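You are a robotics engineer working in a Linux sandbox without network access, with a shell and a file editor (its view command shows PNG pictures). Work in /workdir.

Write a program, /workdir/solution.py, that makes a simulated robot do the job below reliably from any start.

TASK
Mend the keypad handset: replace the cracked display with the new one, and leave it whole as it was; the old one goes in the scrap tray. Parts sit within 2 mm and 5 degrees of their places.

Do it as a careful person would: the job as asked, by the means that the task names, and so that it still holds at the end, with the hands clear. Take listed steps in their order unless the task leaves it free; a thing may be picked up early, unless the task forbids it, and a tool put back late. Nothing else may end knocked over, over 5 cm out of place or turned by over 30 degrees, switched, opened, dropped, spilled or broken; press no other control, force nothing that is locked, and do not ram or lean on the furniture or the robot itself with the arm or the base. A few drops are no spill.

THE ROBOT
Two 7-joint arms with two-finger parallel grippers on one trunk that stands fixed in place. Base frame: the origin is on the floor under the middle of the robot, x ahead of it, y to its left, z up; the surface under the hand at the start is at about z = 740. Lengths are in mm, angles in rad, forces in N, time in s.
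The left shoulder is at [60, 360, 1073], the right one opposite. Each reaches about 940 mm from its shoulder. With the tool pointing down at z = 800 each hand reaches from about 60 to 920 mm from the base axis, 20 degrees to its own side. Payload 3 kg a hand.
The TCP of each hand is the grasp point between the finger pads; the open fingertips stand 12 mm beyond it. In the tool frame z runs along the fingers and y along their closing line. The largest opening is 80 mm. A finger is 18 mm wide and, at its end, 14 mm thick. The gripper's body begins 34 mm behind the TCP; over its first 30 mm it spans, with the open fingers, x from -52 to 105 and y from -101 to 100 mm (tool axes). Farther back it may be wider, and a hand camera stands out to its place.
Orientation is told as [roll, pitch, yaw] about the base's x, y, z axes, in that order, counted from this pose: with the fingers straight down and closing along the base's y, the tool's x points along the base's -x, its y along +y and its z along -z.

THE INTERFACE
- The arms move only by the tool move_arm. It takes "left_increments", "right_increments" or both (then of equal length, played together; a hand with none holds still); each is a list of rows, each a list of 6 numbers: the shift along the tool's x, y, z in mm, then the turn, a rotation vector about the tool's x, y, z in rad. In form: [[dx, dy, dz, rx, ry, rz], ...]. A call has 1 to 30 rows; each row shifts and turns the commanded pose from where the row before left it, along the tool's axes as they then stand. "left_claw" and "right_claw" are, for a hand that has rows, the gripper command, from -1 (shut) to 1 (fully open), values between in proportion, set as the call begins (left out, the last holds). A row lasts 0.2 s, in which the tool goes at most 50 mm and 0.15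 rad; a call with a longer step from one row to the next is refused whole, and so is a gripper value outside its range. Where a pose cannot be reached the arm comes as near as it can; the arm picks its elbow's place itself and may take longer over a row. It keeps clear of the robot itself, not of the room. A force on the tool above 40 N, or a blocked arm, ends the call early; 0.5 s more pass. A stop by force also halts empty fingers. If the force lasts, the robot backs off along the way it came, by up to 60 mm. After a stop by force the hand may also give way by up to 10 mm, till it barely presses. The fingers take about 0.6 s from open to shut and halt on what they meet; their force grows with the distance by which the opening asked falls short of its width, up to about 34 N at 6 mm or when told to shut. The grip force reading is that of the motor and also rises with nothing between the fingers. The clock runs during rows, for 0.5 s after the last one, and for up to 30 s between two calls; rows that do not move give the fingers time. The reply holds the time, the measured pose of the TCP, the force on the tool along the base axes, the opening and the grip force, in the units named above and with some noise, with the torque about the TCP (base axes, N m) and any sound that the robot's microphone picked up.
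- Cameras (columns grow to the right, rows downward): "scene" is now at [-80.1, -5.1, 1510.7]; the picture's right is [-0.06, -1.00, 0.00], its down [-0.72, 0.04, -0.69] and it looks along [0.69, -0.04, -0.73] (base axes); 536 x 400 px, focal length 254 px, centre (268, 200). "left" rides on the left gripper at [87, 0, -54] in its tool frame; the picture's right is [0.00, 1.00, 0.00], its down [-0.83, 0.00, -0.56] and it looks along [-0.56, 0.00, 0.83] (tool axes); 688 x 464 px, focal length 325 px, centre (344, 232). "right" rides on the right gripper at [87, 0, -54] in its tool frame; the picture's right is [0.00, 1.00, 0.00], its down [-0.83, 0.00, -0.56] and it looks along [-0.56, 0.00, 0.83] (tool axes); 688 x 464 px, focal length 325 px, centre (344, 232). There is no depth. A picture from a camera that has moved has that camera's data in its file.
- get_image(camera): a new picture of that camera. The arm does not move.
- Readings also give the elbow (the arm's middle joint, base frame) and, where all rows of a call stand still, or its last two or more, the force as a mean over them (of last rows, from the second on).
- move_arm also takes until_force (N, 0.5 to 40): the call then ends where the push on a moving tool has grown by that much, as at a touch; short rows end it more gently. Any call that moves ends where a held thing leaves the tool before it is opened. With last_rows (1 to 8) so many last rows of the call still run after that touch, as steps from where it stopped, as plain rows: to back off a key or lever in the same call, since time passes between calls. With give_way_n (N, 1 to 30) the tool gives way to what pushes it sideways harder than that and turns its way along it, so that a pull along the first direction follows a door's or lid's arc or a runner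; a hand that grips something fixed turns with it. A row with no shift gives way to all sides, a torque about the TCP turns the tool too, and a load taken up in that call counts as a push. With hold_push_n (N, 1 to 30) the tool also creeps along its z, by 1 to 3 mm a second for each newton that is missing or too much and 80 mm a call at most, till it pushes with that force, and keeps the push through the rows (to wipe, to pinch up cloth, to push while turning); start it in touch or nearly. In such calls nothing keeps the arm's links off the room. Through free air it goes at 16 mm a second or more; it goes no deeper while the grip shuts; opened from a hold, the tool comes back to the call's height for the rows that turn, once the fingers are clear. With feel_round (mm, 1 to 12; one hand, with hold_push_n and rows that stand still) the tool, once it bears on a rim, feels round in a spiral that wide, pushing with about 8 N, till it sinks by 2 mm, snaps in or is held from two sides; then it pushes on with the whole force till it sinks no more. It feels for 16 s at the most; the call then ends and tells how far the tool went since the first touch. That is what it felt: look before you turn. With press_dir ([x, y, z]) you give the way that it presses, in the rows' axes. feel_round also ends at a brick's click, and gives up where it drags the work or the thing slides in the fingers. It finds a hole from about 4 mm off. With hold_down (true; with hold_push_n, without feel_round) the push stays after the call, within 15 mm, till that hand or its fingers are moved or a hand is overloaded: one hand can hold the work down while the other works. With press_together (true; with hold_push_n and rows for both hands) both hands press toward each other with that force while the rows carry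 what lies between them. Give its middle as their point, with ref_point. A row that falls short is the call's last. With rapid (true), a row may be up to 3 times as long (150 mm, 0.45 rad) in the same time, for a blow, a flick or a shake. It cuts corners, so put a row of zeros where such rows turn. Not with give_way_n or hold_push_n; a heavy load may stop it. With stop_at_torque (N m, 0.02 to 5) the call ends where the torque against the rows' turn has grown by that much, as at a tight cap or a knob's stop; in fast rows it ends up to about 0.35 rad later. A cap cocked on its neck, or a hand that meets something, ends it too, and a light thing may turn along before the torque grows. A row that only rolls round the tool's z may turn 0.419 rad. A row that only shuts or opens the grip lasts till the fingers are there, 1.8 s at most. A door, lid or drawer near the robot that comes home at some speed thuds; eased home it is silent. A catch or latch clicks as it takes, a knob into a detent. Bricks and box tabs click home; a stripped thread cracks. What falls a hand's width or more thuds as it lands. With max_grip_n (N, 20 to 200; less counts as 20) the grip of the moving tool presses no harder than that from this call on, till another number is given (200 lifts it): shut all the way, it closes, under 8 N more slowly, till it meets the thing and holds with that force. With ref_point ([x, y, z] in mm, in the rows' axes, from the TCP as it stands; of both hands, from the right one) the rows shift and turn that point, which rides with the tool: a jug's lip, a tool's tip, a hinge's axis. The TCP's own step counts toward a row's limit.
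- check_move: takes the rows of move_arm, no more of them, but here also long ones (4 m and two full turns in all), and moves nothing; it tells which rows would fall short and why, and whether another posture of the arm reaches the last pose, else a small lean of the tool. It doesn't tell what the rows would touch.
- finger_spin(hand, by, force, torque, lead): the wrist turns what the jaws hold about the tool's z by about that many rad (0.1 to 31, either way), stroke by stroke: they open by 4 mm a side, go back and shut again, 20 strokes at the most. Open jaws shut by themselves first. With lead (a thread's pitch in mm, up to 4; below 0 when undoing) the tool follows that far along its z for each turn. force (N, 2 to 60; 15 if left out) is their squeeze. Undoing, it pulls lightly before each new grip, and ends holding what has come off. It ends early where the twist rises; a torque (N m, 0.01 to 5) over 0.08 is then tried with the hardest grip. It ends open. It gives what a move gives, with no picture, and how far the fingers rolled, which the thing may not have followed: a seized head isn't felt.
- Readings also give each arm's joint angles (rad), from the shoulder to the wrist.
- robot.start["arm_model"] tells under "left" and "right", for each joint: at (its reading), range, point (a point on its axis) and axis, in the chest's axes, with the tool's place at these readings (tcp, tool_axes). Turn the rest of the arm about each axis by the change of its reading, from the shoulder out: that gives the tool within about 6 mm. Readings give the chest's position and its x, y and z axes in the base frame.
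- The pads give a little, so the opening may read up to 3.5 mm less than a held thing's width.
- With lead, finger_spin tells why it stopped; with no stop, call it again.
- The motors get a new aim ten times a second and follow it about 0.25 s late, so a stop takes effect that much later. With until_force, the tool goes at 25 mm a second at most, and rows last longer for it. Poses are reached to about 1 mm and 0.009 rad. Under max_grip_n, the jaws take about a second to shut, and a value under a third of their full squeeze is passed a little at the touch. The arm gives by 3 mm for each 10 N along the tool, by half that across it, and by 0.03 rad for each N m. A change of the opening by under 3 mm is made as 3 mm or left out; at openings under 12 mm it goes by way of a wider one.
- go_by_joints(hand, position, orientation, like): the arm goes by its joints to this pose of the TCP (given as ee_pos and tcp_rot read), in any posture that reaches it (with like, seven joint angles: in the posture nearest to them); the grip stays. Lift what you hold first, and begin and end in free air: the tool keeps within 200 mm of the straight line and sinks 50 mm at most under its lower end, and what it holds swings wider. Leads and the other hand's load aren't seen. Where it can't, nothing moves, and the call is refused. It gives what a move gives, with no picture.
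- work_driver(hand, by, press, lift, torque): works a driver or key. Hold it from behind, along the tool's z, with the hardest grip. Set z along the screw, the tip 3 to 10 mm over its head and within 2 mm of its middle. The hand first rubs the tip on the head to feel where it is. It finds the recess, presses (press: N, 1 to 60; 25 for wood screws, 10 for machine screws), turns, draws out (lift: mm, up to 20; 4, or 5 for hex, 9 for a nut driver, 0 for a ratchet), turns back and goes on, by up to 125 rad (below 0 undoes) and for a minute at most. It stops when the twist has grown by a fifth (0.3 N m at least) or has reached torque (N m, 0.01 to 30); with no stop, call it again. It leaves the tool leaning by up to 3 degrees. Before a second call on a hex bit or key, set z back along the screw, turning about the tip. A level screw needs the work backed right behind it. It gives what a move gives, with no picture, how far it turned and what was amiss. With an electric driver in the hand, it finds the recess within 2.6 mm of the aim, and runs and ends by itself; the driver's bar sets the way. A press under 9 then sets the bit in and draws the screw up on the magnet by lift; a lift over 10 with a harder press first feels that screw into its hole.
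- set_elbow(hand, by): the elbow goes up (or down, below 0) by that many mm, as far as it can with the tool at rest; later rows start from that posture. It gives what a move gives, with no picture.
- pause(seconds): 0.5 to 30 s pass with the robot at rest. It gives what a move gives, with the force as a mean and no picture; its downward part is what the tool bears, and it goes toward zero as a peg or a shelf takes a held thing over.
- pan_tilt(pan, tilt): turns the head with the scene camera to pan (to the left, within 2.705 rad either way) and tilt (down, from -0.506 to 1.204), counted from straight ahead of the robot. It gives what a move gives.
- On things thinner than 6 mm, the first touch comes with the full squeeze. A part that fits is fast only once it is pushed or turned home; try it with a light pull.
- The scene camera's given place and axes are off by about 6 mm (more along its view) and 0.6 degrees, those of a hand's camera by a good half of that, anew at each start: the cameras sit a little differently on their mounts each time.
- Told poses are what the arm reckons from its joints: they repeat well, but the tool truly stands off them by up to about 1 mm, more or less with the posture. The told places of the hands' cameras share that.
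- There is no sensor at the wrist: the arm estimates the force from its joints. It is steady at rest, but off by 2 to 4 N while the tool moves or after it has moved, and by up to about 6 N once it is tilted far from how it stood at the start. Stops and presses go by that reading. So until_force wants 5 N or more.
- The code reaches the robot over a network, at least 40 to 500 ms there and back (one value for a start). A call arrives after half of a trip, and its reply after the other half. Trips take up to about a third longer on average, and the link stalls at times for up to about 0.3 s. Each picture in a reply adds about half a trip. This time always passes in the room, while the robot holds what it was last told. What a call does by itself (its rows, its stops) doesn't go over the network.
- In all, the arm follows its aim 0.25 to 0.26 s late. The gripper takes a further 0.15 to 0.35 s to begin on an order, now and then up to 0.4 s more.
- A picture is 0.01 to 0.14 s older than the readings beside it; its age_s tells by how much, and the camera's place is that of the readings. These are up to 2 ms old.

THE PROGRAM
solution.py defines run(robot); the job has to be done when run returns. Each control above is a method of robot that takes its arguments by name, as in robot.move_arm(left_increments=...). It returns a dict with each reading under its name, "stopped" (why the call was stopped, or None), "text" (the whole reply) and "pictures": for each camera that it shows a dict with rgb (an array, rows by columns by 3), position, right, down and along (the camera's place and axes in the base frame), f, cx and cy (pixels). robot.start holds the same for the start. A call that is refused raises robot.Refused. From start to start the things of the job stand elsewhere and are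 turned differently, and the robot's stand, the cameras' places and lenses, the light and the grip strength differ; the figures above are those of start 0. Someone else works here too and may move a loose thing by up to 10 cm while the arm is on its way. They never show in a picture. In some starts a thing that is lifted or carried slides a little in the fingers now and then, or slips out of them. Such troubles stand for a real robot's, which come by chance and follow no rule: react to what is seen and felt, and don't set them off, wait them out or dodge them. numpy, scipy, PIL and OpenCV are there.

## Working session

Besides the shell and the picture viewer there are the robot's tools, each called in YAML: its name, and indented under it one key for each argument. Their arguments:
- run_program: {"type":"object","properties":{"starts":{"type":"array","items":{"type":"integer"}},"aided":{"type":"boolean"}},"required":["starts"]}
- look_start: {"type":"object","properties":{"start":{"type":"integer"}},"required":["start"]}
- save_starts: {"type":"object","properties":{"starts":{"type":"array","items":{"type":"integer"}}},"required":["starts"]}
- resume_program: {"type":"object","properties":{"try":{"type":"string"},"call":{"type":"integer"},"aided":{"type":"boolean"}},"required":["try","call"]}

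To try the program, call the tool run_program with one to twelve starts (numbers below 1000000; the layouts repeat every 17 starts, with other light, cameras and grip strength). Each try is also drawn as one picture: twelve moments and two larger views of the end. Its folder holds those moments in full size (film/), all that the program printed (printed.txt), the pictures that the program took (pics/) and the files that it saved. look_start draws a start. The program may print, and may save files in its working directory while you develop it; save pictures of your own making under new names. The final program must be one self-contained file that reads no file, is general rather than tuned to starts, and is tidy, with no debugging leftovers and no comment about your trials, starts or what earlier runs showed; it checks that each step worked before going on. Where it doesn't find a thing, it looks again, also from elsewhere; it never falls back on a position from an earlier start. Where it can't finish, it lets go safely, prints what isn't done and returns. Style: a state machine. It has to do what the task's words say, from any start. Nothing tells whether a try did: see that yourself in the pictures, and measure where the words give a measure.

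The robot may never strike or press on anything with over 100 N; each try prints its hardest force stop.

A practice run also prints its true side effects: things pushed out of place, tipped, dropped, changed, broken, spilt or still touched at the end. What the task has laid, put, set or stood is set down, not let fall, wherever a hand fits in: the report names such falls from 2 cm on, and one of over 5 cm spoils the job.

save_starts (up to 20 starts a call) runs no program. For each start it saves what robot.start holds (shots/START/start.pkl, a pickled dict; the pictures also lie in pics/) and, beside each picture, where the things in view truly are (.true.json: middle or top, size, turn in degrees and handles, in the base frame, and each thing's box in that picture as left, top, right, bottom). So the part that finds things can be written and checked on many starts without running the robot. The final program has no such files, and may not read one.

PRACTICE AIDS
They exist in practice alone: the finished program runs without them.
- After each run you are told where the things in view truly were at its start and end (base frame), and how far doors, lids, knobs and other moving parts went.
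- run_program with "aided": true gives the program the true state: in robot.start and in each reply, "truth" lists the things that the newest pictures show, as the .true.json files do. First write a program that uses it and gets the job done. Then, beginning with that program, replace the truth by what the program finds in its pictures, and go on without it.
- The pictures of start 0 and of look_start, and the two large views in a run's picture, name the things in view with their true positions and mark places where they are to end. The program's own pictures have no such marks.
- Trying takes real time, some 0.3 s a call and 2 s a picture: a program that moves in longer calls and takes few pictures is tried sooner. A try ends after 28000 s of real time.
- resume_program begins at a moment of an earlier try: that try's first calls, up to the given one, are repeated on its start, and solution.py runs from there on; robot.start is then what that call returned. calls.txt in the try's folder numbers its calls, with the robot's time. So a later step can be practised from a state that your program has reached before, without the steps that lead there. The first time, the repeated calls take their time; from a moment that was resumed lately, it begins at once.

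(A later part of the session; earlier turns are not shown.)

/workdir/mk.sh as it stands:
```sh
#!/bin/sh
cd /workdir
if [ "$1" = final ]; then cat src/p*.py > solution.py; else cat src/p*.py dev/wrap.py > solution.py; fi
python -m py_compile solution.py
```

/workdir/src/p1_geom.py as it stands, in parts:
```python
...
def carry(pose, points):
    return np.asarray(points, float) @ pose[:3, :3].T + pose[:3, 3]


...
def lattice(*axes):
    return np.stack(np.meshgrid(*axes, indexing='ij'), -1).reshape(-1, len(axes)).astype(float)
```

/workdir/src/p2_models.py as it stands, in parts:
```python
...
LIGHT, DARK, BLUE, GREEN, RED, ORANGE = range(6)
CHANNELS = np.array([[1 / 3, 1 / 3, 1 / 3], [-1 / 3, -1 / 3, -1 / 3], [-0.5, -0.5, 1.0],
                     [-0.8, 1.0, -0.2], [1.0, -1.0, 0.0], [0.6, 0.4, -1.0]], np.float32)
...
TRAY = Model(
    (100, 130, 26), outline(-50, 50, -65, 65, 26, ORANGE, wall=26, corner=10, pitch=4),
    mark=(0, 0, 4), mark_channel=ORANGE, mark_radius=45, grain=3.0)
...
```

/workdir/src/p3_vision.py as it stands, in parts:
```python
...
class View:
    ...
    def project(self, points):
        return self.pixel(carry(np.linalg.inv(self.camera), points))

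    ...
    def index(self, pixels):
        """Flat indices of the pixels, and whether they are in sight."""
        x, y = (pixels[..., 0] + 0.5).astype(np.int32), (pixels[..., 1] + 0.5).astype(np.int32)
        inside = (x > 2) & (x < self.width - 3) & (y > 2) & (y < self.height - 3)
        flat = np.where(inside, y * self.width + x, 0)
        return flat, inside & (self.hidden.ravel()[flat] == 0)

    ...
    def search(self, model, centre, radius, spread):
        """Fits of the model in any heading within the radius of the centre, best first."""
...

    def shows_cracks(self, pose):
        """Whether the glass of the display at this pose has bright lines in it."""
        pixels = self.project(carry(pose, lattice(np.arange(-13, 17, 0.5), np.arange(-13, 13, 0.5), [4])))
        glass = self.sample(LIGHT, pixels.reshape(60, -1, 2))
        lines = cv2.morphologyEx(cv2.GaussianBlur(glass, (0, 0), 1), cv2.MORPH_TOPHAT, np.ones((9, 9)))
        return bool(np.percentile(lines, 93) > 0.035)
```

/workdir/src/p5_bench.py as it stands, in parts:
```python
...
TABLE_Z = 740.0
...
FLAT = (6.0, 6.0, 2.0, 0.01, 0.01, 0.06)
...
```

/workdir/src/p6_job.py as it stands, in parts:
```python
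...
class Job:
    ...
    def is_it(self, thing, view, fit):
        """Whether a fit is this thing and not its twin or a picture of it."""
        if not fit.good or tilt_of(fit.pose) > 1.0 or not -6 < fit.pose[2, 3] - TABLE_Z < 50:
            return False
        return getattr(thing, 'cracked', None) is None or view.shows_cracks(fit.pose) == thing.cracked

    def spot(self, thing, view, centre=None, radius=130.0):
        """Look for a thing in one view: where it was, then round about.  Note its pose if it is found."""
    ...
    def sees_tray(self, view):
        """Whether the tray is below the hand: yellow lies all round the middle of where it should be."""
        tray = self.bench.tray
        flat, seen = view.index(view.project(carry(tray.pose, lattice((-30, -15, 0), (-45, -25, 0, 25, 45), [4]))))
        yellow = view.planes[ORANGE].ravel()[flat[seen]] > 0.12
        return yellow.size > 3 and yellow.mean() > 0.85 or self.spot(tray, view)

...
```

```bash
cd /workdir; cat src/p5_bench.py dev/wrap.py
```

```text
# ----------------------------------------------------------------- the bench

TABLE_Z = 740.0
TRAY_FLOOR = 4.0
PEDESTAL_TOP = 14.0
AT_REST = (2.5, 2.5, 1.5, 0.02, 0.02, 0.04)         # spreads of a pose: shifts, then turns
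TUMBLED = (4.0, 4.0, 7.0, 0.2, 0.2, 0.08)
IN_HAND = (3.0, 1.0, 2.0, 0.04, 0.08, 0.03)
FLAT = (6.0, 6.0, 2.0, 0.01, 0.01, 0.06)

# Solid blocks, as the middle of the underside and the size.
FIXTURE_BLOCKS = [((0, 0, 0), (158, 103, 8.4)), ((0, 0, 0), (128, 62, 22)), ((0, 0, 0), (112, 48, 29)),
                  ((0, 0, 0), (126, 30, 26)), ((-75, 0, 0), (24, 17, 24)),
                  ((-42, 0, 0), (14, 61, 26)), ((42, 0, 0), (14, 61, 26))]
TRAY_BLOCKS = [((0, 0, 0), (100, 130, TRAY_FLOOR)), ((48, 0, 0), (5, 130, 26)), ((-48, 0, 0), (5, 130, 26)),
               ((0, 63, 0), (100, 5, 26)), ((0, -63, 0), (100, 5, 26))]
BOARD_BLOCKS = [((0, 0, 0), (100, 90, 4.5)), ((0, 0, 0), (34, 26, PEDESTAL_TOP - 1))]


@dataclass(eq=False)
class Thing:
    name: str
    model: Model
    blocks: list = None
    pose: np.ndarray = None

    def solids(self):
        blocks = self.blocks or [((0, 0, 0), self.model.size)]
        return [(self.pose @ frame(point), np.array(size, float)) for point, size in blocks]


@dataclass(eq=False)
class Part(Thing):
    seat: tuple = None          # its place in the fixture's axes
    width: float = 0.0          # between the pads
    tips: float = 1.0           # the fingertips stay this far above its underside
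    lead_in: float = 3.0        # it meets its guides within this height of the seat
    play: float = 0.9           # how far it can lie to one side in its seat
    press_at: float = None      # where a part that snaps in is pressed, along the handset
    cracked: bool = None


def overlap(points, solids):
    """How deep the deepest of the points lies in any of the solids."""
    deepest = -math.inf
    for pose, size in solids:
        local = (points - pose[:3, 3]) @ pose[:3, :3] - UP * size[2] / 2
        deepest = max(deepest, (size / 2 - np.abs(local)).min(1).max())
    return deepest


def gaps(places, thing):
    """The distance over the table from each place to the thing's outline."""
    local = (np.asarray(places)[..., :2] - thing.pose[:2, 3]) @ level((0, 0, 0), yaw_of(thing.pose))[:2, :2]
    return np.linalg.norm(np.maximum(np.abs(local) - thing.model.size[:2] / 2, 0), axis=-1)


def between(start, end):
    return np.linspace(np.asarray(start)[:2], np.asarray(end)[:2], 25)


class Bench:
    """What lies where on the table, as last seen."""

    def __init__(self):
        self.fixture = Thing('fixture', FIXTURE, FIXTURE_BLOCKS)
        self.tray = Thing('scrap tray', TRAY, TRAY_BLOCKS)
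        self.board = Thing('parts board', BOARD, BOARD_BLOCKS)
        self.cover = Part('front cover', COVER, seat=(0, 0, 29), width=48, tips=1.6, lead_in=10.5, press_at=6.5)
        self.keypad = Part('keypad', KEYPAD, seat=(-26, 0, 34), width=38, tips=1.7, lead_in=2.5, play=1.3)
        self.frame = Part('display frame', FRAME, seat=(0, 0, 29), width=44, tips=1.3, lead_in=5.5, press_at=0.0)
        self.old = Part('cracked display', DISPLAY, seat=(24, 0, 29), width=38, cracked=True)
        self.new = Part('new display', DISPLAY, seat=(24, 0, 29), width=38, cracked=False)
        self.parts = [self.cover, self.keypad, self.frame, self.old, self.new]

    def others(self, part):
        return [thing for thing in [self.fixture, self.tray, self.board] + self.parts
                if thing is not part and thing.pose is not None]

    def solids(self, part):
        """All that is in the way of a hand that goes for this part, the table too."""
        table = (frame((600, 0, self.fixture.pose[2, 3] - 50)), np.array([2000.0, 2000.0, 50.0]))
        return [table] + [solid for thing in self.others(part) for solid in thing.solids()]

    def seat(self, part):
        return self.fixture.pose @ frame(part.seat)

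    def seat_error(self, part):
        """How far the part's corners lie to the side of their places, and its middle and highest corner above."""
        corners = part.model.corners[::2]
        off = carry(np.linalg.inv(self.seat(part)) @ part.pose, corners) - corners
        return np.abs(off[:, :2]).max(), off[:, 2].mean(), off[:, 2].max()

    def at_seat(self, part):
        return part.pose is not None and norm((part.pose - self.seat(part))[:3, 3]) < 6

    def in_tray(self, part):
        corners = carry(np.linalg.inv(self.tray.pose) @ part.pose, part.model.corners)
        return bool(np.all(np.abs(corners[:, :2]) < (49, 64)) and corners[:, 2].mean() < 22)

    def tray_place(self):
        heading = (yaw_of(self.tray.pose) + math.pi / 2) % math.pi - math.pi / 2
        return level(self.tray.pose[:3, 3] + UP * TRAY_FLOOR, heading if abs(heading) < 1 else 0.0)

    def carry_height(self, part, start, end):
        """The height at which a part's underside clears all that lies on its way."""
        reach = norm(part.model.size[:2]) / 2 + 25
        tops = [carry(pose, lattice((-0.5, 0.5), (-0.5, 0.5), [1]) * size)[:, 2].max()
                for thing in self.others(part) if gaps(between(start, end), thing).min() < reach
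                for pose, size in thing.solids()]
        return max([self.fixture.pose[2, 3] + 26] + tops) + 6

    def free_place(self, part, hands, onward=None):
        """A clear place on the table that all these hands reach, on a clear way from the part and onward."""
        home = self.fixture.pose[:3, 3]
        loose = [thing for thing in self.others(part) if norm((thing.pose[:3, 3] - home)[:2]) > 60]
        lanes = [between(home, thing.pose[:3, 3]) for thing in loose]
        half = part.model.size[:2] / 2
        room = lattice(np.linspace(-1, 1, 7), np.linspace(-1, 1, 7)) * (half + [0, 22])
        best, least = None, math.inf
        for place in home + lattice(np.arange(-270, 21, 15), np.arange(-300, 301, 15), [0]):
            if max(hand.stretch(level(place + UP * 13)) for hand in hands) > STRETCH_EASY:
                continue
            ways = [between(place, end[:3, 3]) for end in (part.pose, onward) if end is not None]
            cost = sum(norm(way[-1] - way[0]) for way in ways)
            if cost > least:
                continue
            clearance = min(gaps(place[:2] + room, thing).min() - (25 if thing in (self.fixture, self.tray) else 5)
                            for thing in self.others(part))
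            if clearance < 5:
                continue
            cost += 4 * max(0, 30 - clearance)
            cost += sum(3 * max(0, half[1] + 15 - gaps(way[:-4], thing).min()) for way in ways for thing in loose)
            cost += sum(3 * max(0, 45 - np.linalg.norm(lane[:, None] - place[:2] - room, axis=2).min())
                        for lane in lanes)
            if cost < least:
                best, least = level(place), cost
        return best


# --------------------------------------------------------------------- grips

@dataclass
class Grip:
    hand: Hand
    pose: np.ndarray
    width: float
    opening: float
    cost: float


def strain(hand, pose):
    """The cost of an arm's posture; infinite where the pose is out of reach."""
    stretch = hand.stretch(pose)
    return math.inf if stretch > STRETCH_MOST else max(0.0, stretch - STRETCH_EASY) / 5 + abs(yaw_of(pose))


def grip_choices(part):
    """Hand poses round the part, each with its cost, the width held and the opening."""
    length = part.model.size[0]
    shifts = (0, -10, 10, -22, 22, -34, 34) if length > 60 else (0, -6, 6, -12, 12)
    for quarter in (0, 2) if length > 60 else (0, 2, 1, 3):
        side = part.pose @ level((0, 0, 0), quarter * math.pi / 2)
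        width = length if quarter % 2 else part.width
        roll, pitch, yaw = Rotation.from_matrix(side[:3, :3]).as_euler('xyz')
        leans = {pitch: 0.0, 0.0: 0.2 + 6 * abs(pitch), -0.09: 2.0, -0.16: 3.5, -0.23: 5.0, 0.16: 4.0}
        for shift, lean, share, higher, spare in itertools.product(
                shifts, leans, (1, 0.6, 0.2), (0, 0.8, 1.6), (12, 7, 4)):
            cost = (leans[lean] + abs(shift) / 6 + (1 - share) * (1 + 20 * abs(roll)) + 2.5 * higher
                    + (12 - spare) / 3 + (0, 7, 4, 7)[quarter] + 8 * max(0, abs(lean) - 0.25))
            yield cost, (side, shift, (share * roll, lean, yaw), part.tips + higher), width, width + spare


def plan_grip(bench, part, hands, goal, busy):
    """The cheapest clear grip; one that also serves to put the part at its goal is preferred."""
    solids = bench.solids(part)
    far_side = bench.fixture.pose[0, 3] + 105
    best = None
    for cost, (side, shift, angles, tips), width, opening in sorted(grip_choices(part), key=lambda c: c[0]):
        if best and cost >= best.cost:
            break
        axes = Rotation.from_euler('xyz', angles).as_matrix()
        pose = frame(carry(side, (shift, 0, tips)) + axes @ UP * TIP, axes)
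        points = carry(pose, hand_points(opening))
        if overlap(points, solids) > -0.3:
            continue
        cost += max(0.0, points[:, 0].max() - far_side) / 25
        there = None if goal is None else goal @ np.linalg.inv(part.pose) @ pose
        for hand in hands:
            total = cost + strain(hand, pose) + (0.0 if hand is busy else 0.7)
            if there is not None:
                total += min(15.0, strain(hand, there) if suits(bench, part, there, goal, width) else math.inf)
            if total < (best.cost if best else math.inf):
                best = Grip(hand, pose, width, opening, total)
    return best


def suits(bench, part, pose, goal, width):
    """Whether a hand at this pose can lay the part at the goal without touching anything itself."""
    held = np.linalg.inv(goal) @ pose
    square = abs(yaw_of(held)) < 0.2 and abs(held[0, 3]) < 0.22 * part.model.size[0] or part is bench.old
    return square and tilt_of(pose) < 0.3 and overlap(carry(pose, hand_points(width + 6)), bench.solids(part)) < 0.5




# ---------------- development wrapper
import pickle, time as _time, traceback
_LOG=None; _N=[0]; _T={}
def _log(*a): print(*a,file=_LOG,flush=True)
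def _ps(T): return '[%.2f %.2f %.2f | %.1f %.1f %.1f]'%(*T[:3,3],*np.degrees(Rotation.from_matrix(T[:3,:3]).as_euler('xyz')))
class _R:
    def __init__(s,r): s.r=r; s.start=r.start; s.Refused=r.Refused; s.truth(r.start)
    def truth(s,r):
        for t in r.get('truth',[]):
            if 'centre' in t and t['name']!='leaflet':
                v=(t['centre'],t['yaw']+90,t['tilt'])
                if _T.get(t['name'])!=v: _log('        TRUTH',t['name'],*v)
                _T[t['name']]=v
    def move_arm(s,**k):
        r=s.r.move_arm(**k); sd='left' if 'left_increments' in k else 'right'
        h=[l for l in r['text'].splitlines() if l.startswith('heard')]
        _log('      mv',sd[0],len(k[sd+'_increments']),{a:round(b,2) for a,b in k.items() if 'incr' not in a} or '','t',r['time'],r[sd+'_ee_pos'],np.degrees(r[sd+'_tcp_rot']).round(1),'F',r[sd+'_contact_force'],'gap',r[sd+'_finger_gap'],(r['stopped'] or '')[:75],*h)
        return r
    def get_image(s,**k):
        r=s.r.get_image(**k); _N[0]+=1; _log('    pic',_N[0],k['camera']); s.truth(r); return r
def _wrap(cls,name,after=None,before=None):
    f=getattr(cls,name)
    def g(self,*a,**k):
        if before: before(self,*a)
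        r=f(self,*a,**k)
        if after: after(self,r,*a)
        return r
    setattr(cls,name,g)
for _n in 'survey measure_fixture next_step find choose_grip grasp route lay_down scrap insert press lost check judge finish give_up'.split()+[n for n in ('free_up','turn_over','reopen','inspect') if hasattr(Job,n)]:
    _wrap(Job,_n,before=lambda s,n=_n:_log('STATE',n,s.steps and s.part.name,s.steps and s.destination,'tries',s.tries,'mis',s.misfits,'cpu %.0f'%_time.process_time()))
_F=[]
_wrap(View,'track',after=lambda s,r,*a:_F.append(r))
def _best():
    b=max(_F,key=lambda f:f.match*f.sight**.5) if _F else None; n=len(_F); _F.clear()
    return 'm%.2f s%.2f n%d'%(b.match,b.sight,n) if b else ''
def _rel(s,t):
    return ('rel '+_ps(np.linalg.inv(s.bench.seat(t))@t.pose)+' err %.2f %.2f %.2f'%s.bench.seat_error(t)) if isinstance(t,Part) and s.bench.fixture.pose is not None and t.pose is not None and norm((t.pose-s.bench.seat(t))[:3,3])<25 else ''
_wrap(Job,'spot',before=lambda s,*a:_F.clear(),after=lambda s,r,t,*a:_log('    spot',t.name,r,_ps(t.pose) if t.pose is not None else None,_best(),_rel(s,t)))
_wrap(Job,'refit_fixture',before=lambda s,*a:_F.clear(),after=lambda s,r,*a:_log('    fixture',_ps(s.bench.fixture.pose),_best(),_rel(s,s.part) if s.held is not None else ''))
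_wrap(Job,'see_held',before=lambda s,*a:_F.clear(),after=lambda s,r,*a:_log('    held',r is not None,_ps(s.held),_best()))
def _keep(s,v,p): pickle.dump(dict(jpg=cv2.imencode('.png',np.asarray(p['rgb'])[...,::-1])[1],f=p['f'],cx=p['cx'],cy=p['cy'],camera=v.camera,hidden=cv2.imencode('.png',v.hidden)[1],truth=dict(_T)),open('v%03d.pkl'%_N[0],'wb'))
_wrap(Hand,'view_of',after=_keep)
_pg=plan_grip
def plan_grip(*a):
    g=_pg(*a); _log('    grip',g and (g.hand.side,_ps(g.pose),g.width,g.opening,round(g.cost,1),round(g.hand.stretch(g.pose)))); return g
def run(robot):
    global _LOG; _LOG=open('log.txt','w')
    try: Job(_R(robot)).run()
    except Exception: _log(traceback.format_exc()); raise
```

```bash
cd /workdir; cat src/p6_job.py
```

```text
# ----------------------------------------------------------- the state machine

TABLE, SCRAP, SEAT = 'onto the table', 'into the scrap tray', 'into the handset'
TRAVEL_Z = TABLE_Z + 80
HOVER = 32.0
CARRY_STEP = 14.0
PRESS_MOST = 36.0
TRIES_PER_STEP = 14


class Job:
    """Each state is a method that does one thing, checks it, and returns the next state."""

    def __init__(self, robot):
        self.robot = robot
        self.hands = [Hand(robot, 'left'), Hand(robot, 'right')]
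        self.hand = self.hands[0]
        self.bench = bench = Bench()
        self.steps = [(bench.cover, TABLE), (bench.keypad, TABLE), (bench.frame, TABLE), (bench.old, SCRAP),
                      (bench.new, SEAT), (bench.frame, SEAT), (bench.keypad, SEAT), (bench.cover, SEAT)]
        self.tries = 0
        self.misfits = 0
        self.reopenings = 0
        self.grip = None        # the grip in use
        self.held = None        # the held part's pose in the hand's axes
        self.snapped = False
        self.trouble = None

    def run(self):
        state = self.survey
        while state:
            try:
                state = state()
            except self.robot.Refused as refusal:
                state = None if state == self.give_up else self.fail(f'a move was refused ({refusal})')

    @property
    def part(self):
        return self.steps[0][0]

    @property
    def destination(self):
        return self.steps[0][1]

    # ---- looking

    def use(self, hand):
        """Make this the working hand, with the other one out of its way."""
        for other in self.hands:
            if other is not hand and norm((other.aim - other.home)[:3, 3]) > 10:
                other.travel(other.home, TRAVEL_Z + 60, FULL_OPENING)
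        self.hand = hand

    def look_at(self, point, height, heading=0.0):
        """A view of a point from the nearer side, by the working hand if it reaches."""
        pose = level(np.array([*point[:2], TABLE_Z + height]), heading) @ frame((-0.55 * (height - 70), 0, 0))
        pose[0, 3] = min(pose[0, 3], self.bench.fixture.pose[0, 3] + 10 if self.bench.fixture.pose is not None else 560)
        hand = self.hand
        if hand.stretch(pose) > STRETCH_EASY:
            hand = min(self.hands, key=lambda h: h.stretch(pose))
        way = (pose[:3, 3] - hand.shoulder) * [1, 1, 0]
        pose = nudged(pose, -way / norm(way) * np.clip(hand.stretch(pose) - STRETCH_EASY, 0, 100))
        self.use(hand)
        hand.travel(pose, TRAVEL_Z, FULL_OPENING)
        return hand.look()

    def is_it(self, thing, view, fit):
        """Whether a fit is this thing and not its twin or a picture of it."""
        if not fit.good or tilt_of(fit.pose) > 1.0 or not -6 < fit.pose[2, 3] - TABLE_Z < 50:
            return False
        return getattr(thing, 'cracked', None) is None or view.shows_cracks(fit.pose) == thing.cracked

    def spot(self, thing, view, centre=None, radius=130.0):
        """Look for a thing in one view: where it was, then round about.  Note its pose if it is found."""
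        loose = isinstance(thing, Part)
        fits = []
        if thing.pose is not None:
            fits.append(view.track(thing.model, thing.pose, AT_REST if loose else FLAT))
        if radius and not (fits and fits[0].match > 0.72 and self.is_it(thing, view, fits[0])):
            centre = thing.pose[:3, 3] if centre is None else centre
            if loose:
                fits += [view.track(thing.model, fit.pose, TUMBLED) for fit in fits]
            for height in (3, 26) if loose else (0,):
                fits += view.search(thing.model, (*centre[:2], TABLE_Z + height), radius, TUMBLED if loose else FLAT)
        fits = [fit for fit in fits if self.is_it(thing, view, fit)]
        if fits:
            best = max(fits, key=lambda fit: fit.match * fit.sight ** 0.5)
            thing.pose = view.refine(thing.model, best.pose, best.pose, TUMBLED, (2, 1.5)).pose if loose else best.pose
        return bool(fits)

    def hunt(self, thing, centre):
        """Look for a thing from several places, ever farther from the centre."""
        for shift, height, heading in (((0, 0), 140, 0), ((0, 0), 130, 0.6), ((0, 0), 130, -0.6), ((-30, 0), 220, 0),
                                       ((0, 150), 170, 0), ((0, -150), 170, 0), ((-130, 0), 170, 0),
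                                       ((-100, 250), 220, 0), ((-100, -250), 220, 0)):
            point = np.asarray(centre)[:2] + shift
            if self.spot(thing, self.look_at(point, height, heading), point, 1.2 * height):
                return True
        return False

    def refit_fixture(self, view):
        """Take the fixture's pose from this view, so that parts are measured against it in one picture."""
        bench = self.bench
        bare = not any(bench.at_seat(part) and part is not self.part for part in (bench.frame, bench.cover))
        fit = view.track(BARE_FIXTURE if bare and self.part.model is DISPLAY else FIXTURE, bench.fixture.pose,
                         (1.5, 1.5, 0.8, 0.005, 0.005, 0.008))
        if fit.match > 0.5 and fit.sight > 0.3:
            bench.fixture.pose = fit.pose

    def notice_changes(self, view):
        """Find again any loose thing that should be in plain sight and is not where it was."""
        for thing in self.bench.others(self.part):
            if thing is self.bench.fixture or thing in self.bench.parts and self.bench.at_seat(thing):
                continue
            if view.index(view.project(carry(thing.pose, thing.model.corners)))[1].all():
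                self.spot(thing, view)

    def see_held(self):
        """Measure the held part's pose in the hand; give the view of what lies behind it, or None if it is gone."""
        if self.hand.gap < self.grip.width - 7:
            return None
        view = self.hand.look()
        hand, model = self.hand.pose_in(view), self.part.model
        fit = view.track(model, hand @ self.held, IN_HAND)
        if fit.match < 0.7:
            fit = max(fit, view.track(model, hand @ self.held, np.multiply(IN_HAND, 2.5)), key=lambda f: f.match)
        if fit.good:
            self.held = np.linalg.inv(hand) @ fit.pose
        self.part.pose = hand @ self.held
        return view.behind(carry(self.part.pose, model.corners * [1.03, 1.05, 1]))

    # ---- handling

    def goal(self):
        """Where the present step wants its part; None where any free place will do."""
        if self.destination == SEAT:
            return self.bench.seat(self.part)
        return self.bench.tray_place() if self.destination == SCRAP else None

    def over(self, pose, height):
        """This hand pose, at the height where the lowest of part and fingertips is at the given height."""
        points = np.vstack([carry(self.held, self.part.model.corners), hand_points(self.grip.width)])
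        return raised(pose, height - carry(pose, points)[:, 2].min())

    def bring(self, pose):
        """Carry the part, low and slowly, to above this hand pose; tell whether it is still held."""
        hand = self.hand
        height = self.bench.carry_height(self.part, hand.aim[:3, 3], pose[:3, 3])
        start = self.over(hand.aim, height)
        if start[2, 3] > hand.aim[2, 3] + 1 and not hand.move(start, 6):
            return False
        return hand.move(self.over(pose, height), CARRY_STEP, rest=2)

    def let_go(self):
        """Open the fingers and lift them off the part."""
        self.part.pose = self.hand.pose @ self.held
        self.hand.set_opening(self.grip.width + 9)
        self.held = None
        self.hand.move(self.hand.aim @ frame(UP * 10), 4)
        self.hand.move(raised(self.hand.aim, HOVER - 10), 12, rest=2)

    def lower(self, pose):
        """Lower the part toward this hand pose until it bears on something; tell whether it is still held."""
        if self.hand.move(raised(pose, 6), 4, until_force=2 * TOUCH_FORCE):
            self.hand.touch(UP * -12)
        return self.hand.gap > self.grip.width - 7

    def fail(self, trouble):
        self.trouble = trouble
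        return self.give_up

    # ---- states

    def survey(self):
        """Calibrate both cameras and find handset, tray and parts board."""
        bench, views = self.bench, []
        for hand in self.hands:
            picture = self.robot.start['pictures'][hand.side]
            for height in (120, 170, 220):
                if hand.calibrate(picture):
                    break
                self.use(hand)
                hand.travel(level((470, hand.home[1, 3] / 2, TABLE_Z + height)), TRAVEL_Z, FULL_OPENING)
                picture = hand.picture()
            views.append(hand.view_of(picture))
        for thing, height in ((bench.cover, 29), (bench.tray, 0), (bench.board, 0)):
            further = (self.look_at((x, y), 240) for x in (650, 520) for y in (0, 230, -230))
            for view in itertools.chain(views, further):
                fits = view.search(thing.model, (680, 0, TABLE_Z + height), 480, FLAT)
                if fits:
                    thing.pose = fits[0].pose
                    break
            else:
                return self.fail(f'the {thing.name} is nowhere to be seen')
        return self.measure_fixture

    def measure_fixture(self):
        """Look at the handset from near by and note where its parts and the new display are."""
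        bench = self.bench
        self.hand = min(self.hands, key=lambda hand: hand.stretch(bench.cover.pose))
        for height in (130, 105, 160):
            view = self.look_at(bench.cover.pose[:3, 3], height)
            if not self.spot(bench.cover, view):
                continue
            fit = view.track(FIXTURE, bench.cover.pose @ frame(UP * -29), (1, 1, 1, 0.01, 0.01, 0.01))
            if fit.good:
                bench.fixture.pose = fit.pose
                for part in (bench.keypad, bench.frame, bench.old):
                    part.pose = bench.seat(part)
                bench.new.pose = raised(bench.board.pose, PEDESTAL_TOP)
                return self.choose_grip
        return self.fail('the fixture is not to be seen round the handset')

    def next_step(self):
        self.steps.pop(0)
        self.tries = self.misfits = 0
        return self.find if self.steps else self.finish

    def find(self):
        """Find the part of the present step: where it was last, else farther afield."""
        part = self.part
        if self.destination == SCRAP and self.tries == 0:
            tray = self.bench.tray
            if not self.spot(tray, self.look_at(tray.pose[:3, 3], 200)) and not self.hunt(tray, tray.pose[:3, 3]):
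                return self.fail('the scrap tray is nowhere to be seen')
        if self.bench.at_seat(part) and self.tries == 0:
            return self.choose_grip
        if self.hunt(part, part.pose[:3, 3]):
            return self.judge
        return self.fail(f'the {part.name} is nowhere to be seen')

    def choose_grip(self):
        """Go above the part, look again, and plan the grip anew until plan and hand agree."""
        part, bench = self.part, self.bench
        self.tries += 1
        if self.tries > TRIES_PER_STEP:
            return self.fail(f'the {part.name} would not go {self.destination}')
        self.grip = plan_grip(bench, part, self.hands, self.goal(), self.hand)
        for _ in range(4):
            if self.grip is None:
                return self.fail(f'there is no room to grip the {part.name}')
            self.use(self.grip.hand)
            above = raised(self.grip.pose, HOVER)
            self.hand.travel(above, TRAVEL_Z, self.grip.opening)
            view = self.hand.look()
            if gaps(part.pose[:3, 3], bench.fixture) < 10:
                self.refit_fixture(view)
            if not self.spot(part, view):
                return self.find
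            self.notice_changes(view)
            self.grip = plan_grip(bench, part, self.hands, self.goal(), self.hand)
            if (self.grip and self.grip.hand is self.hand and norm(turn_between(above, self.grip.pose)) < 0.12
                    and norm((raised(self.grip.pose, HOVER) - above)[:3, 3]) < 10):
                return self.grasp
        return self.find

    def grasp(self):
        """Go down round the part, shut the fingers and draw it off its seat."""
        hand, grip, part = self.hand, self.grip, self.part
        hand.set_opening(grip.opening)
        hand.move(raised(grip.pose, HOVER - 12), 10)
        if not (hand.move(raised(grip.pose, 2), 4, until_force=2 * TOUCH_FORCE)
                and hand.settle(grip.pose, 2, (1.0, 0.5, 0.35))):
            hand.move(raised(hand.aim, HOVER), 10)
            return self.find
        hand.set_opening(0)
        self.held = np.linalg.inv(hand.pose) @ part.pose
        if not grip.width - 3.5 < hand.gap < grip.width + 2:
            self.let_go()
            return self.find
        hand.move(raised(hand.aim, 9), 1.5)
        self.snapped = False
        return self.route

    def route(self):
        """Take the part to its goal if this grip serves for that, else by way of the table."""
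        goal = self.goal()
        if self.see_held() is None:
            return self.lost
        if goal is not None:
            pose = goal @ np.linalg.inv(self.held)
            if strain(self.hand, pose) < math.inf and suits(self.bench, self.part, pose, goal, self.grip.width):
                return self.insert if self.destination == SEAT else self.scrap
        return self.lay_down

    def lay_down(self):
        """Set the part on a free place of the table, turned the way it is wanted."""
        goal, hand = self.goal(), self.hand
        taker = hand if goal is None else min(self.hands, key=lambda h: h.stretch(goal))
        place = None
        for _ in range(3):
            before, place = place, self.bench.free_place(self.part, (hand, taker), goal)
            if place is None:
                return self.fail(f'there is no free place for the {self.part.name}')
            pose = self.laying_pose(place)
            if not self.bring(pose) or (view := self.see_held()) is None:
                return self.lost
            self.notice_changes(view)
            if overlap(carry(raised(pose, 3), np.vstack([hand_points(self.grip.width + 16), carry(
                    self.held, self.part.model.corners)])), self.bench.solids(self.part)[1:]) < -3:
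                break
        if not self.lower(self.laying_pose(place)):
            return self.lost
        self.let_go()
        return self.check

    def laying_pose(self, place):
        """The hand's pose that lays the part at this place, as flat and as straight as the wrist allows."""
        pose = place @ np.linalg.inv(self.held)
        roll, pitch, yaw = Rotation.from_matrix(pose[:3, :3]).as_euler('xyz')
        if abs(yaw) > 1.3:
            yaw = math.copysign(1.3, yaw if abs(yaw) < 2.6 else -yaw_of(self.hand.aim) or 1)
        axes = Rotation.from_euler('xyz', (np.clip(roll, -0.15, 0.15), np.clip(pitch, -0.25, 0.35), yaw)).as_matrix()
        return self.over(frame(place[:3, 3] - axes @ self.held[:3, 3], axes), place[2, 3])

    def scrap(self):
        """Set the old display down in the middle of the tray."""
        tray = self.bench.tray
        for _ in range(3):
            place = self.bench.tray_place()
            pose = self.laying_pose(place)
            if strain(self.hand, pose) == math.inf:
                return self.lay_down
            if not self.bring(pose) or (view := self.see_held()) is None:
                return self.lost
            self.notice_changes(view)
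            if not self.sees_tray(view):
                return self.lay_down
            if norm((tray.pose - place)[:2, 3]) < 8:
                break
        if not self.lower(self.laying_pose(self.bench.tray_place())):
            return self.lost
        self.let_go()
        return self.check

    def sees_tray(self, view):
        """Whether the tray is below the hand: yellow lies all round the middle of where it should be."""
        tray = self.bench.tray
        flat, seen = view.index(view.project(carry(tray.pose, lattice((-30, -15, 0), (-45, -25, 0, 25, 45), [4]))))
        yellow = view.planes[ORANGE].ravel()[flat[seen]] > 0.12
        return yellow.size > 3 and yellow.mean() > 0.85 or self.spot(tray, view)

    def insert(self):
        """Line the part up over its seat by eye, lower it, and correct until it lies in its guides."""
        hand, part, bench = self.hand, self.part, self.bench
        if not self.bring(bench.seat(part) @ np.linalg.inv(self.held)):
            return self.lost
        touching, attempts = False, 0
        for _ in range(12):
            view = self.see_held()
            if view is None:
                return self.lost
            self.refit_fixture(view)
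            pose = bench.seat(part) @ np.linalg.inv(self.held)
            if not suits(bench, part, pose, bench.seat(part), self.grip.width) or strain(hand, pose) == math.inf:
                return self.lay_down
            aside, above, _ = bench.seat_error(part)
            if touching:
                attempts += 1
                if attempts == 4 or aside < part.play + 0.3 and above < (0.7 if part.press_at is None else 2.8):
                    break
                hand.move(raised(hand.aim, part.lead_in), 2)
                touching = False
            if aside < 1.2 and above < part.lead_in + 2.5 and hand.settle(raised(pose, part.lead_in), 2):
                hand.touch(bench.fixture.pose[:3, 2] * -(part.lead_in + 6))
                touching = True
            else:
                hand.move(raised(pose, max(above, part.lead_in)), 4)
                hand.move(raised(pose, part.lead_in), 4, rest=2)
        self.let_go()
        return self.check

    def press(self):
        """Push a part home with the shut fingertips, keeping the push upright, until it snaps."""
        hand, part = self.hand, self.part
        top = self.bench.seat(part) @ frame((part.press_at, 0, part.model.size[2] + TIP))
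        hand.travel(raised(top, 14), TRAVEL_Z, 0)
        hand.set_opening(0)
        hand.move(raised(top, 6), 4, rest=3)
        idle = hand.force
        hand.sounds.clear()
        hand.touch(UP * -9)
        start = hand.aim
        for _ in range(16):
            push = hand.force - idle
            if any('snap' in sound for sound in hand.sounds) or push[2] > PRESS_MOST - 4:
                break
            hand.move(nudged(hand.aim, (*np.clip(0.12 * push[:2], -1, 1), -1.5)), 1, rest=2, loaded=True)
        self.snapped = any('snap' in sound for sound in hand.sounds)
        hand.move(start, 3, loaded=True)
        hand.move(raised(top, HOVER - 4), 8, rest=2, **{hand.side + '_claw': 0.6})
        self.misfits += not self.snapped
        return self.check

    def lost(self):
        """The part has left the fingers, or the move was stopped: get clear and look for it."""
        hand = self.hand
        if hand.gap > self.grip.width - 7:
            self.tries += 1
            hand.move(raised(hand.aim, 8), 4)
            return self.route if self.tries <= TRIES_PER_STEP else self.fail(f'the {self.part.name} is blocked')
        print(f'The {self.part.name} slipped out of the fingers.')
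        self.part.pose = hand.pose @ self.held
        self.part.pose[2, 3] = TABLE_Z
        self.held = None
        hand.move(raised(hand.aim, 25), 12)
        return self.find

    def check(self):
        """Look at the part that was just let go or pressed."""
        view = self.hand.look()
        if self.destination == SEAT:
            self.refit_fixture(view)
        return self.judge if self.spot(self.part, view) else self.find

    def judge(self):
        """Decide from where the part was seen whether the step is done."""
        part, bench = self.part, self.bench
        if self.destination == TABLE:
            clear = min(gaps(carry(part.pose, part.model.corners), thing).min() for thing in bench.others(part)) > 15
            return self.next_step if clear and part.pose[2, 3] < TABLE_Z + 3 else self.choose_grip
        if self.destination == SCRAP:
            return self.next_step if bench.in_tray(part) else self.choose_grip
        if not bench.at_seat(part):
            return self.choose_grip
        aside, above, highest = bench.seat_error(part)
        if part.press_at is None:
            if aside < part.play + 0.3 and above < 0.7 and highest < 1.3:
                return self.next_step
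        elif aside < 1.3 and (self.snapped and above < 1.0 or above < 0.5 and self.misfits):
            return self.next_step
        elif aside < 1.6 and above < 3.2 and self.misfits % 2 == 0 and not self.snapped:
            return self.press
        self.misfits += 1
        return self.choose_grip

    def finish(self):
        self.withdraw()
        print('The new display is in, the handset is shut, and the cracked display lies in the scrap tray.')

    def give_up(self):
        """Set down whatever is held, get clear, and tell what is left undone."""
        print(f'Stopped because {self.trouble}. Not done: '
              + '; '.join(f'{part.name} {destination}' for part, destination in self.steps) + '.')
        if self.held is not None:
            self.hand.touch(UP * (TABLE_Z + TIP - 3 - self.hand.aim[2, 3]))
            self.let_go()
        self.withdraw()

    def withdraw(self):
        for hand in sorted(self.hands, key=lambda h: h is not self.hand):
            hand.travel(hand.home, TRAVEL_Z + 60, FULL_OPENING)


def run(robot):
    Job(robot).run()
```

```bash
cd /workdir; python - <<'E'
import re
p='src/p3_vision.py'; s=open(p).read()
s=s.replace('''    def shows_cracks(self, pose):''','''    def colour_share(self, model, pose):
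        """How much of what is in sight of a tray's or board's floor has that thing's colour."""
        spots = lattice(np.linspace(-0.33, 0.33, 7), np.linspace(-0.33, 0.33, 7), [0]) * model.size + model.mark
        flat, seen = self.index(self.project(carry(pose, spots)))
        colours = self.planes.reshape(len(CHANNELS), -1)[:, flat[seen]]
        own = colours[model.mark_channel]
        return np.sum((own > 0.1) & (own >= colours[BLUE:].max(0))) / max(8, seen.sum())

    def shows_cracks(self, pose):''')
open(p,'w').write(s)
p='src/p6_job.py'; s=open(p).read()
s=s.replace('''        return getattr(thing, 'cracked', None) is None or view.shows_cracks(fit.pose) == thing.cracked
''','''        if not isinstance(thing, Part):
            return view.colour_share(thing.model, fit.pose) > 0.4
        return thing.cracked is None or view.shows_cracks(fit.pose) == thing.cracked
''')
s=s.replace('''                fits = view.search(thing.model, (680, 0, TABLE_Z + height), 480, FLAT)
''','''                fits = [fit for fit in view.search(thing.model, (680, 0, TABLE_Z + height), 480, FLAT)
                        if self.is_it(thing, view, fit)]
''')
s=s.replace('''            if not self.sees_tray(view):
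                return self.lay_down
''','''            if view.colour_share(TRAY, tray.pose) < 0.85 and not self.spot(tray, view):
                return self.lay_down
''')
i=s.index('    def sees_tray'); j=s.index('    def insert')
s=s[:i]+s[j:]
s=s.replace('''        place = None
        for _ in range(3):
            before, place = place, self.bench.free_place''','''        for _ in range(3):
            place = self.bench.free_place''')
open(p,'w').write(s)
E
cat t6.py; cat dv.py; ./mk.sh
```

```text
from dv import *
class Rb: pass
for s in range(17):
    st=pickle.load(open(f'shots/{s}/start.pkl','rb')); rb=Rb(); rb.start=st
    t=[]
    for f in glob.glob(f'shots/{s}/pics/*.true.json'): t+=json.load(open(f))['things']
    d={x['name']:x for x in t if 'centre' in x}
    out=[]; t0=time.time()
    for side in('left','right'):
        h=Hand(rb,side); ok=h.calibrate(st['pictures'][side]); v=h.view_of(st['pictures'][side]); o=side[0]+str(int(ok))
        for m,z,n in((COVER,29,'front cover'),(TRAY,0,'scrap tray'),(BOARD,0,'red parts board')):
            f=v.search(m,(680,0,740+z),480,FLAT)
            o+='  '+('%s %.2f %.2f y%.0f'%((f[0].pose[:2,3]-d[n]['centre'][:2]).round(0),f[0].match,f[0].sight,np.degrees(wrap(yaw_of(f[0].pose)-math.radians(d[n]['yaw']+90)))) if f else '-').ljust(28)
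        print(s,o,round(time.time()-t0,1))
import pickle,glob,json,time,sys
src=''.join(open(f).read() for f in sorted(glob.glob('/workdir/src/p[0-5]*.py')))
exec(src)
def loadpic(f):
    r=pickle.load(open(f,'rb'))
    if 'pictures' in r: return list(r['pictures'].values())[0], r.get('truth',[])
    return r,[]
def tpose(t,h):
    c=t['centre']; return level([c[0],c[1],c[2]-h/2],math.radians(t['yaw']+90))
def draw(pic,view,items,sc=3,crop=None,flip=True):
    im=cv2.resize(np.asarray(pic['rgb'])[...,::-1].copy(),None,fx=sc,fy=sc,interpolation=cv2.INTER_CUBIC)
    hm=cv2.resize(view.hidden,None,fx=sc,fy=sc,interpolation=cv2.INTER_NEAREST)
    cs,_=cv2.findContours(hm,cv2.RETR_LIST,cv2.CHAIN_APPROX_SIMPLE); cv2.drawContours(im,cs,-1,(255,0,255),1)
    allp=[]
    for m,T in items:
        P,ac,off,w,seen=view.measure(m,T,2)
        px=view.project(P); allp.append(px)
        for p,a,o,ww,s in zip(px,ac,off,w,seen):
            q=tuple(int(v) for v in np.clip((p+.5)*sc,-9999,9999))
            cv2.circle(im,q,1 if sc<3 else 2,(0,255,0) if ww>.3 and abs(o)<.9 else (0,0,255) if s else (255,0,0),-1)
    if crop=='auto' and allp:
        a=np.vstack(allp); lo=np.maximum(a.min(0)-15,0)*sc; hi=(a.max(0)+15)*sc
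        im=im[int(lo[1]):int(hi[1]),int(lo[0]):int(hi[0])]
    return im[::-1,::-1].copy() if flip else im
def sheet(ims,cols,out='/workdir/pics/m.png',maxw=1900):
    h=max(i.shape[0] for i in ims); w=max(i.shape[1] for i in ims); rows=(len(ims)+cols-1)//cols
    W=np.zeros((h*rows,w*cols,3),np.uint8)
    for k,i in enumerate(ims): W[k//cols*h:k//cols*h+i.shape[0],k%cols*w:k%cols*w+i.shape[1]]=i
    s=min(1,maxw/max(W.shape[:2]))
    cv2.imwrite(out,cv2.resize(W,None,fx=s,fy=s,interpolation=cv2.INTER_AREA))
def ps(T): 
    return '[%7.2f %7.2f %7.2f | %6.2f %6.2f %7.2f]'%(*T[:3,3],*np.degrees(Rotation.from_matrix(T[:3,:3]).as_euler('xyz')))
```

run_program:
  starts: [0]
  aided: true

```text
start 0: the program ran to its end; ended at 628 s after 555 calls; force stops 0; side effects: none; picture: runs/011_start0/film.png
truly, at the start (base frame, mm): new display middle [522.0, -187.0, 756.0], turned -56.0 degrees; keypad middle [638.0, -85.0, 776.0], turned -90.0 degrees; phone body middle [664.0, -85.0, 767.0], turned -90.0 degrees; display frame middle [664.0, -85.0, 772.0], turned -90.0 degrees; front cover middle [664.0, -85.0, 773.0], turned -90.0 degrees; cracked display middle [688.0, -85.0, 771.0], turned -90.0 degrees; scrap tray top [649.0, 185.0, 744.0], turned -90.0 degrees; red parts board middle [522.0, -187.0, 747.0], turned -56.0 degrees; scrap tray middle [649.0, 185.0, 753.0], turned -90.0 degrees; leaflet middle [912.0, -117.0, 873.0], turned -86.0 degrees
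truly, at the end (base frame, mm): new display middle [688.0, -85.0, 771.0], turned -90.0 degrees; keypad middle [638.0, -85.0, 776.0], turned -90.0 degrees; phone body middle [664.0, -85.0, 767.0], turned -90.0 degrees; display frame middle [664.0, -85.0, 772.0], turned -90.0 degrees; front cover middle [664.0, -85.0, 773.0], turned -90.0 degrees; cracked display middle [650.0, 183.0, 746.0], turned -90.0 degrees; scrap tray top [649.0, 185.0, 744.0], turned -90.0 degrees; red parts board middle [522.0, -187.0, 747.0], turned -56.0 degrees
The new display is in, the handset is shut, and the cracked display lies in the scrap tray.
```

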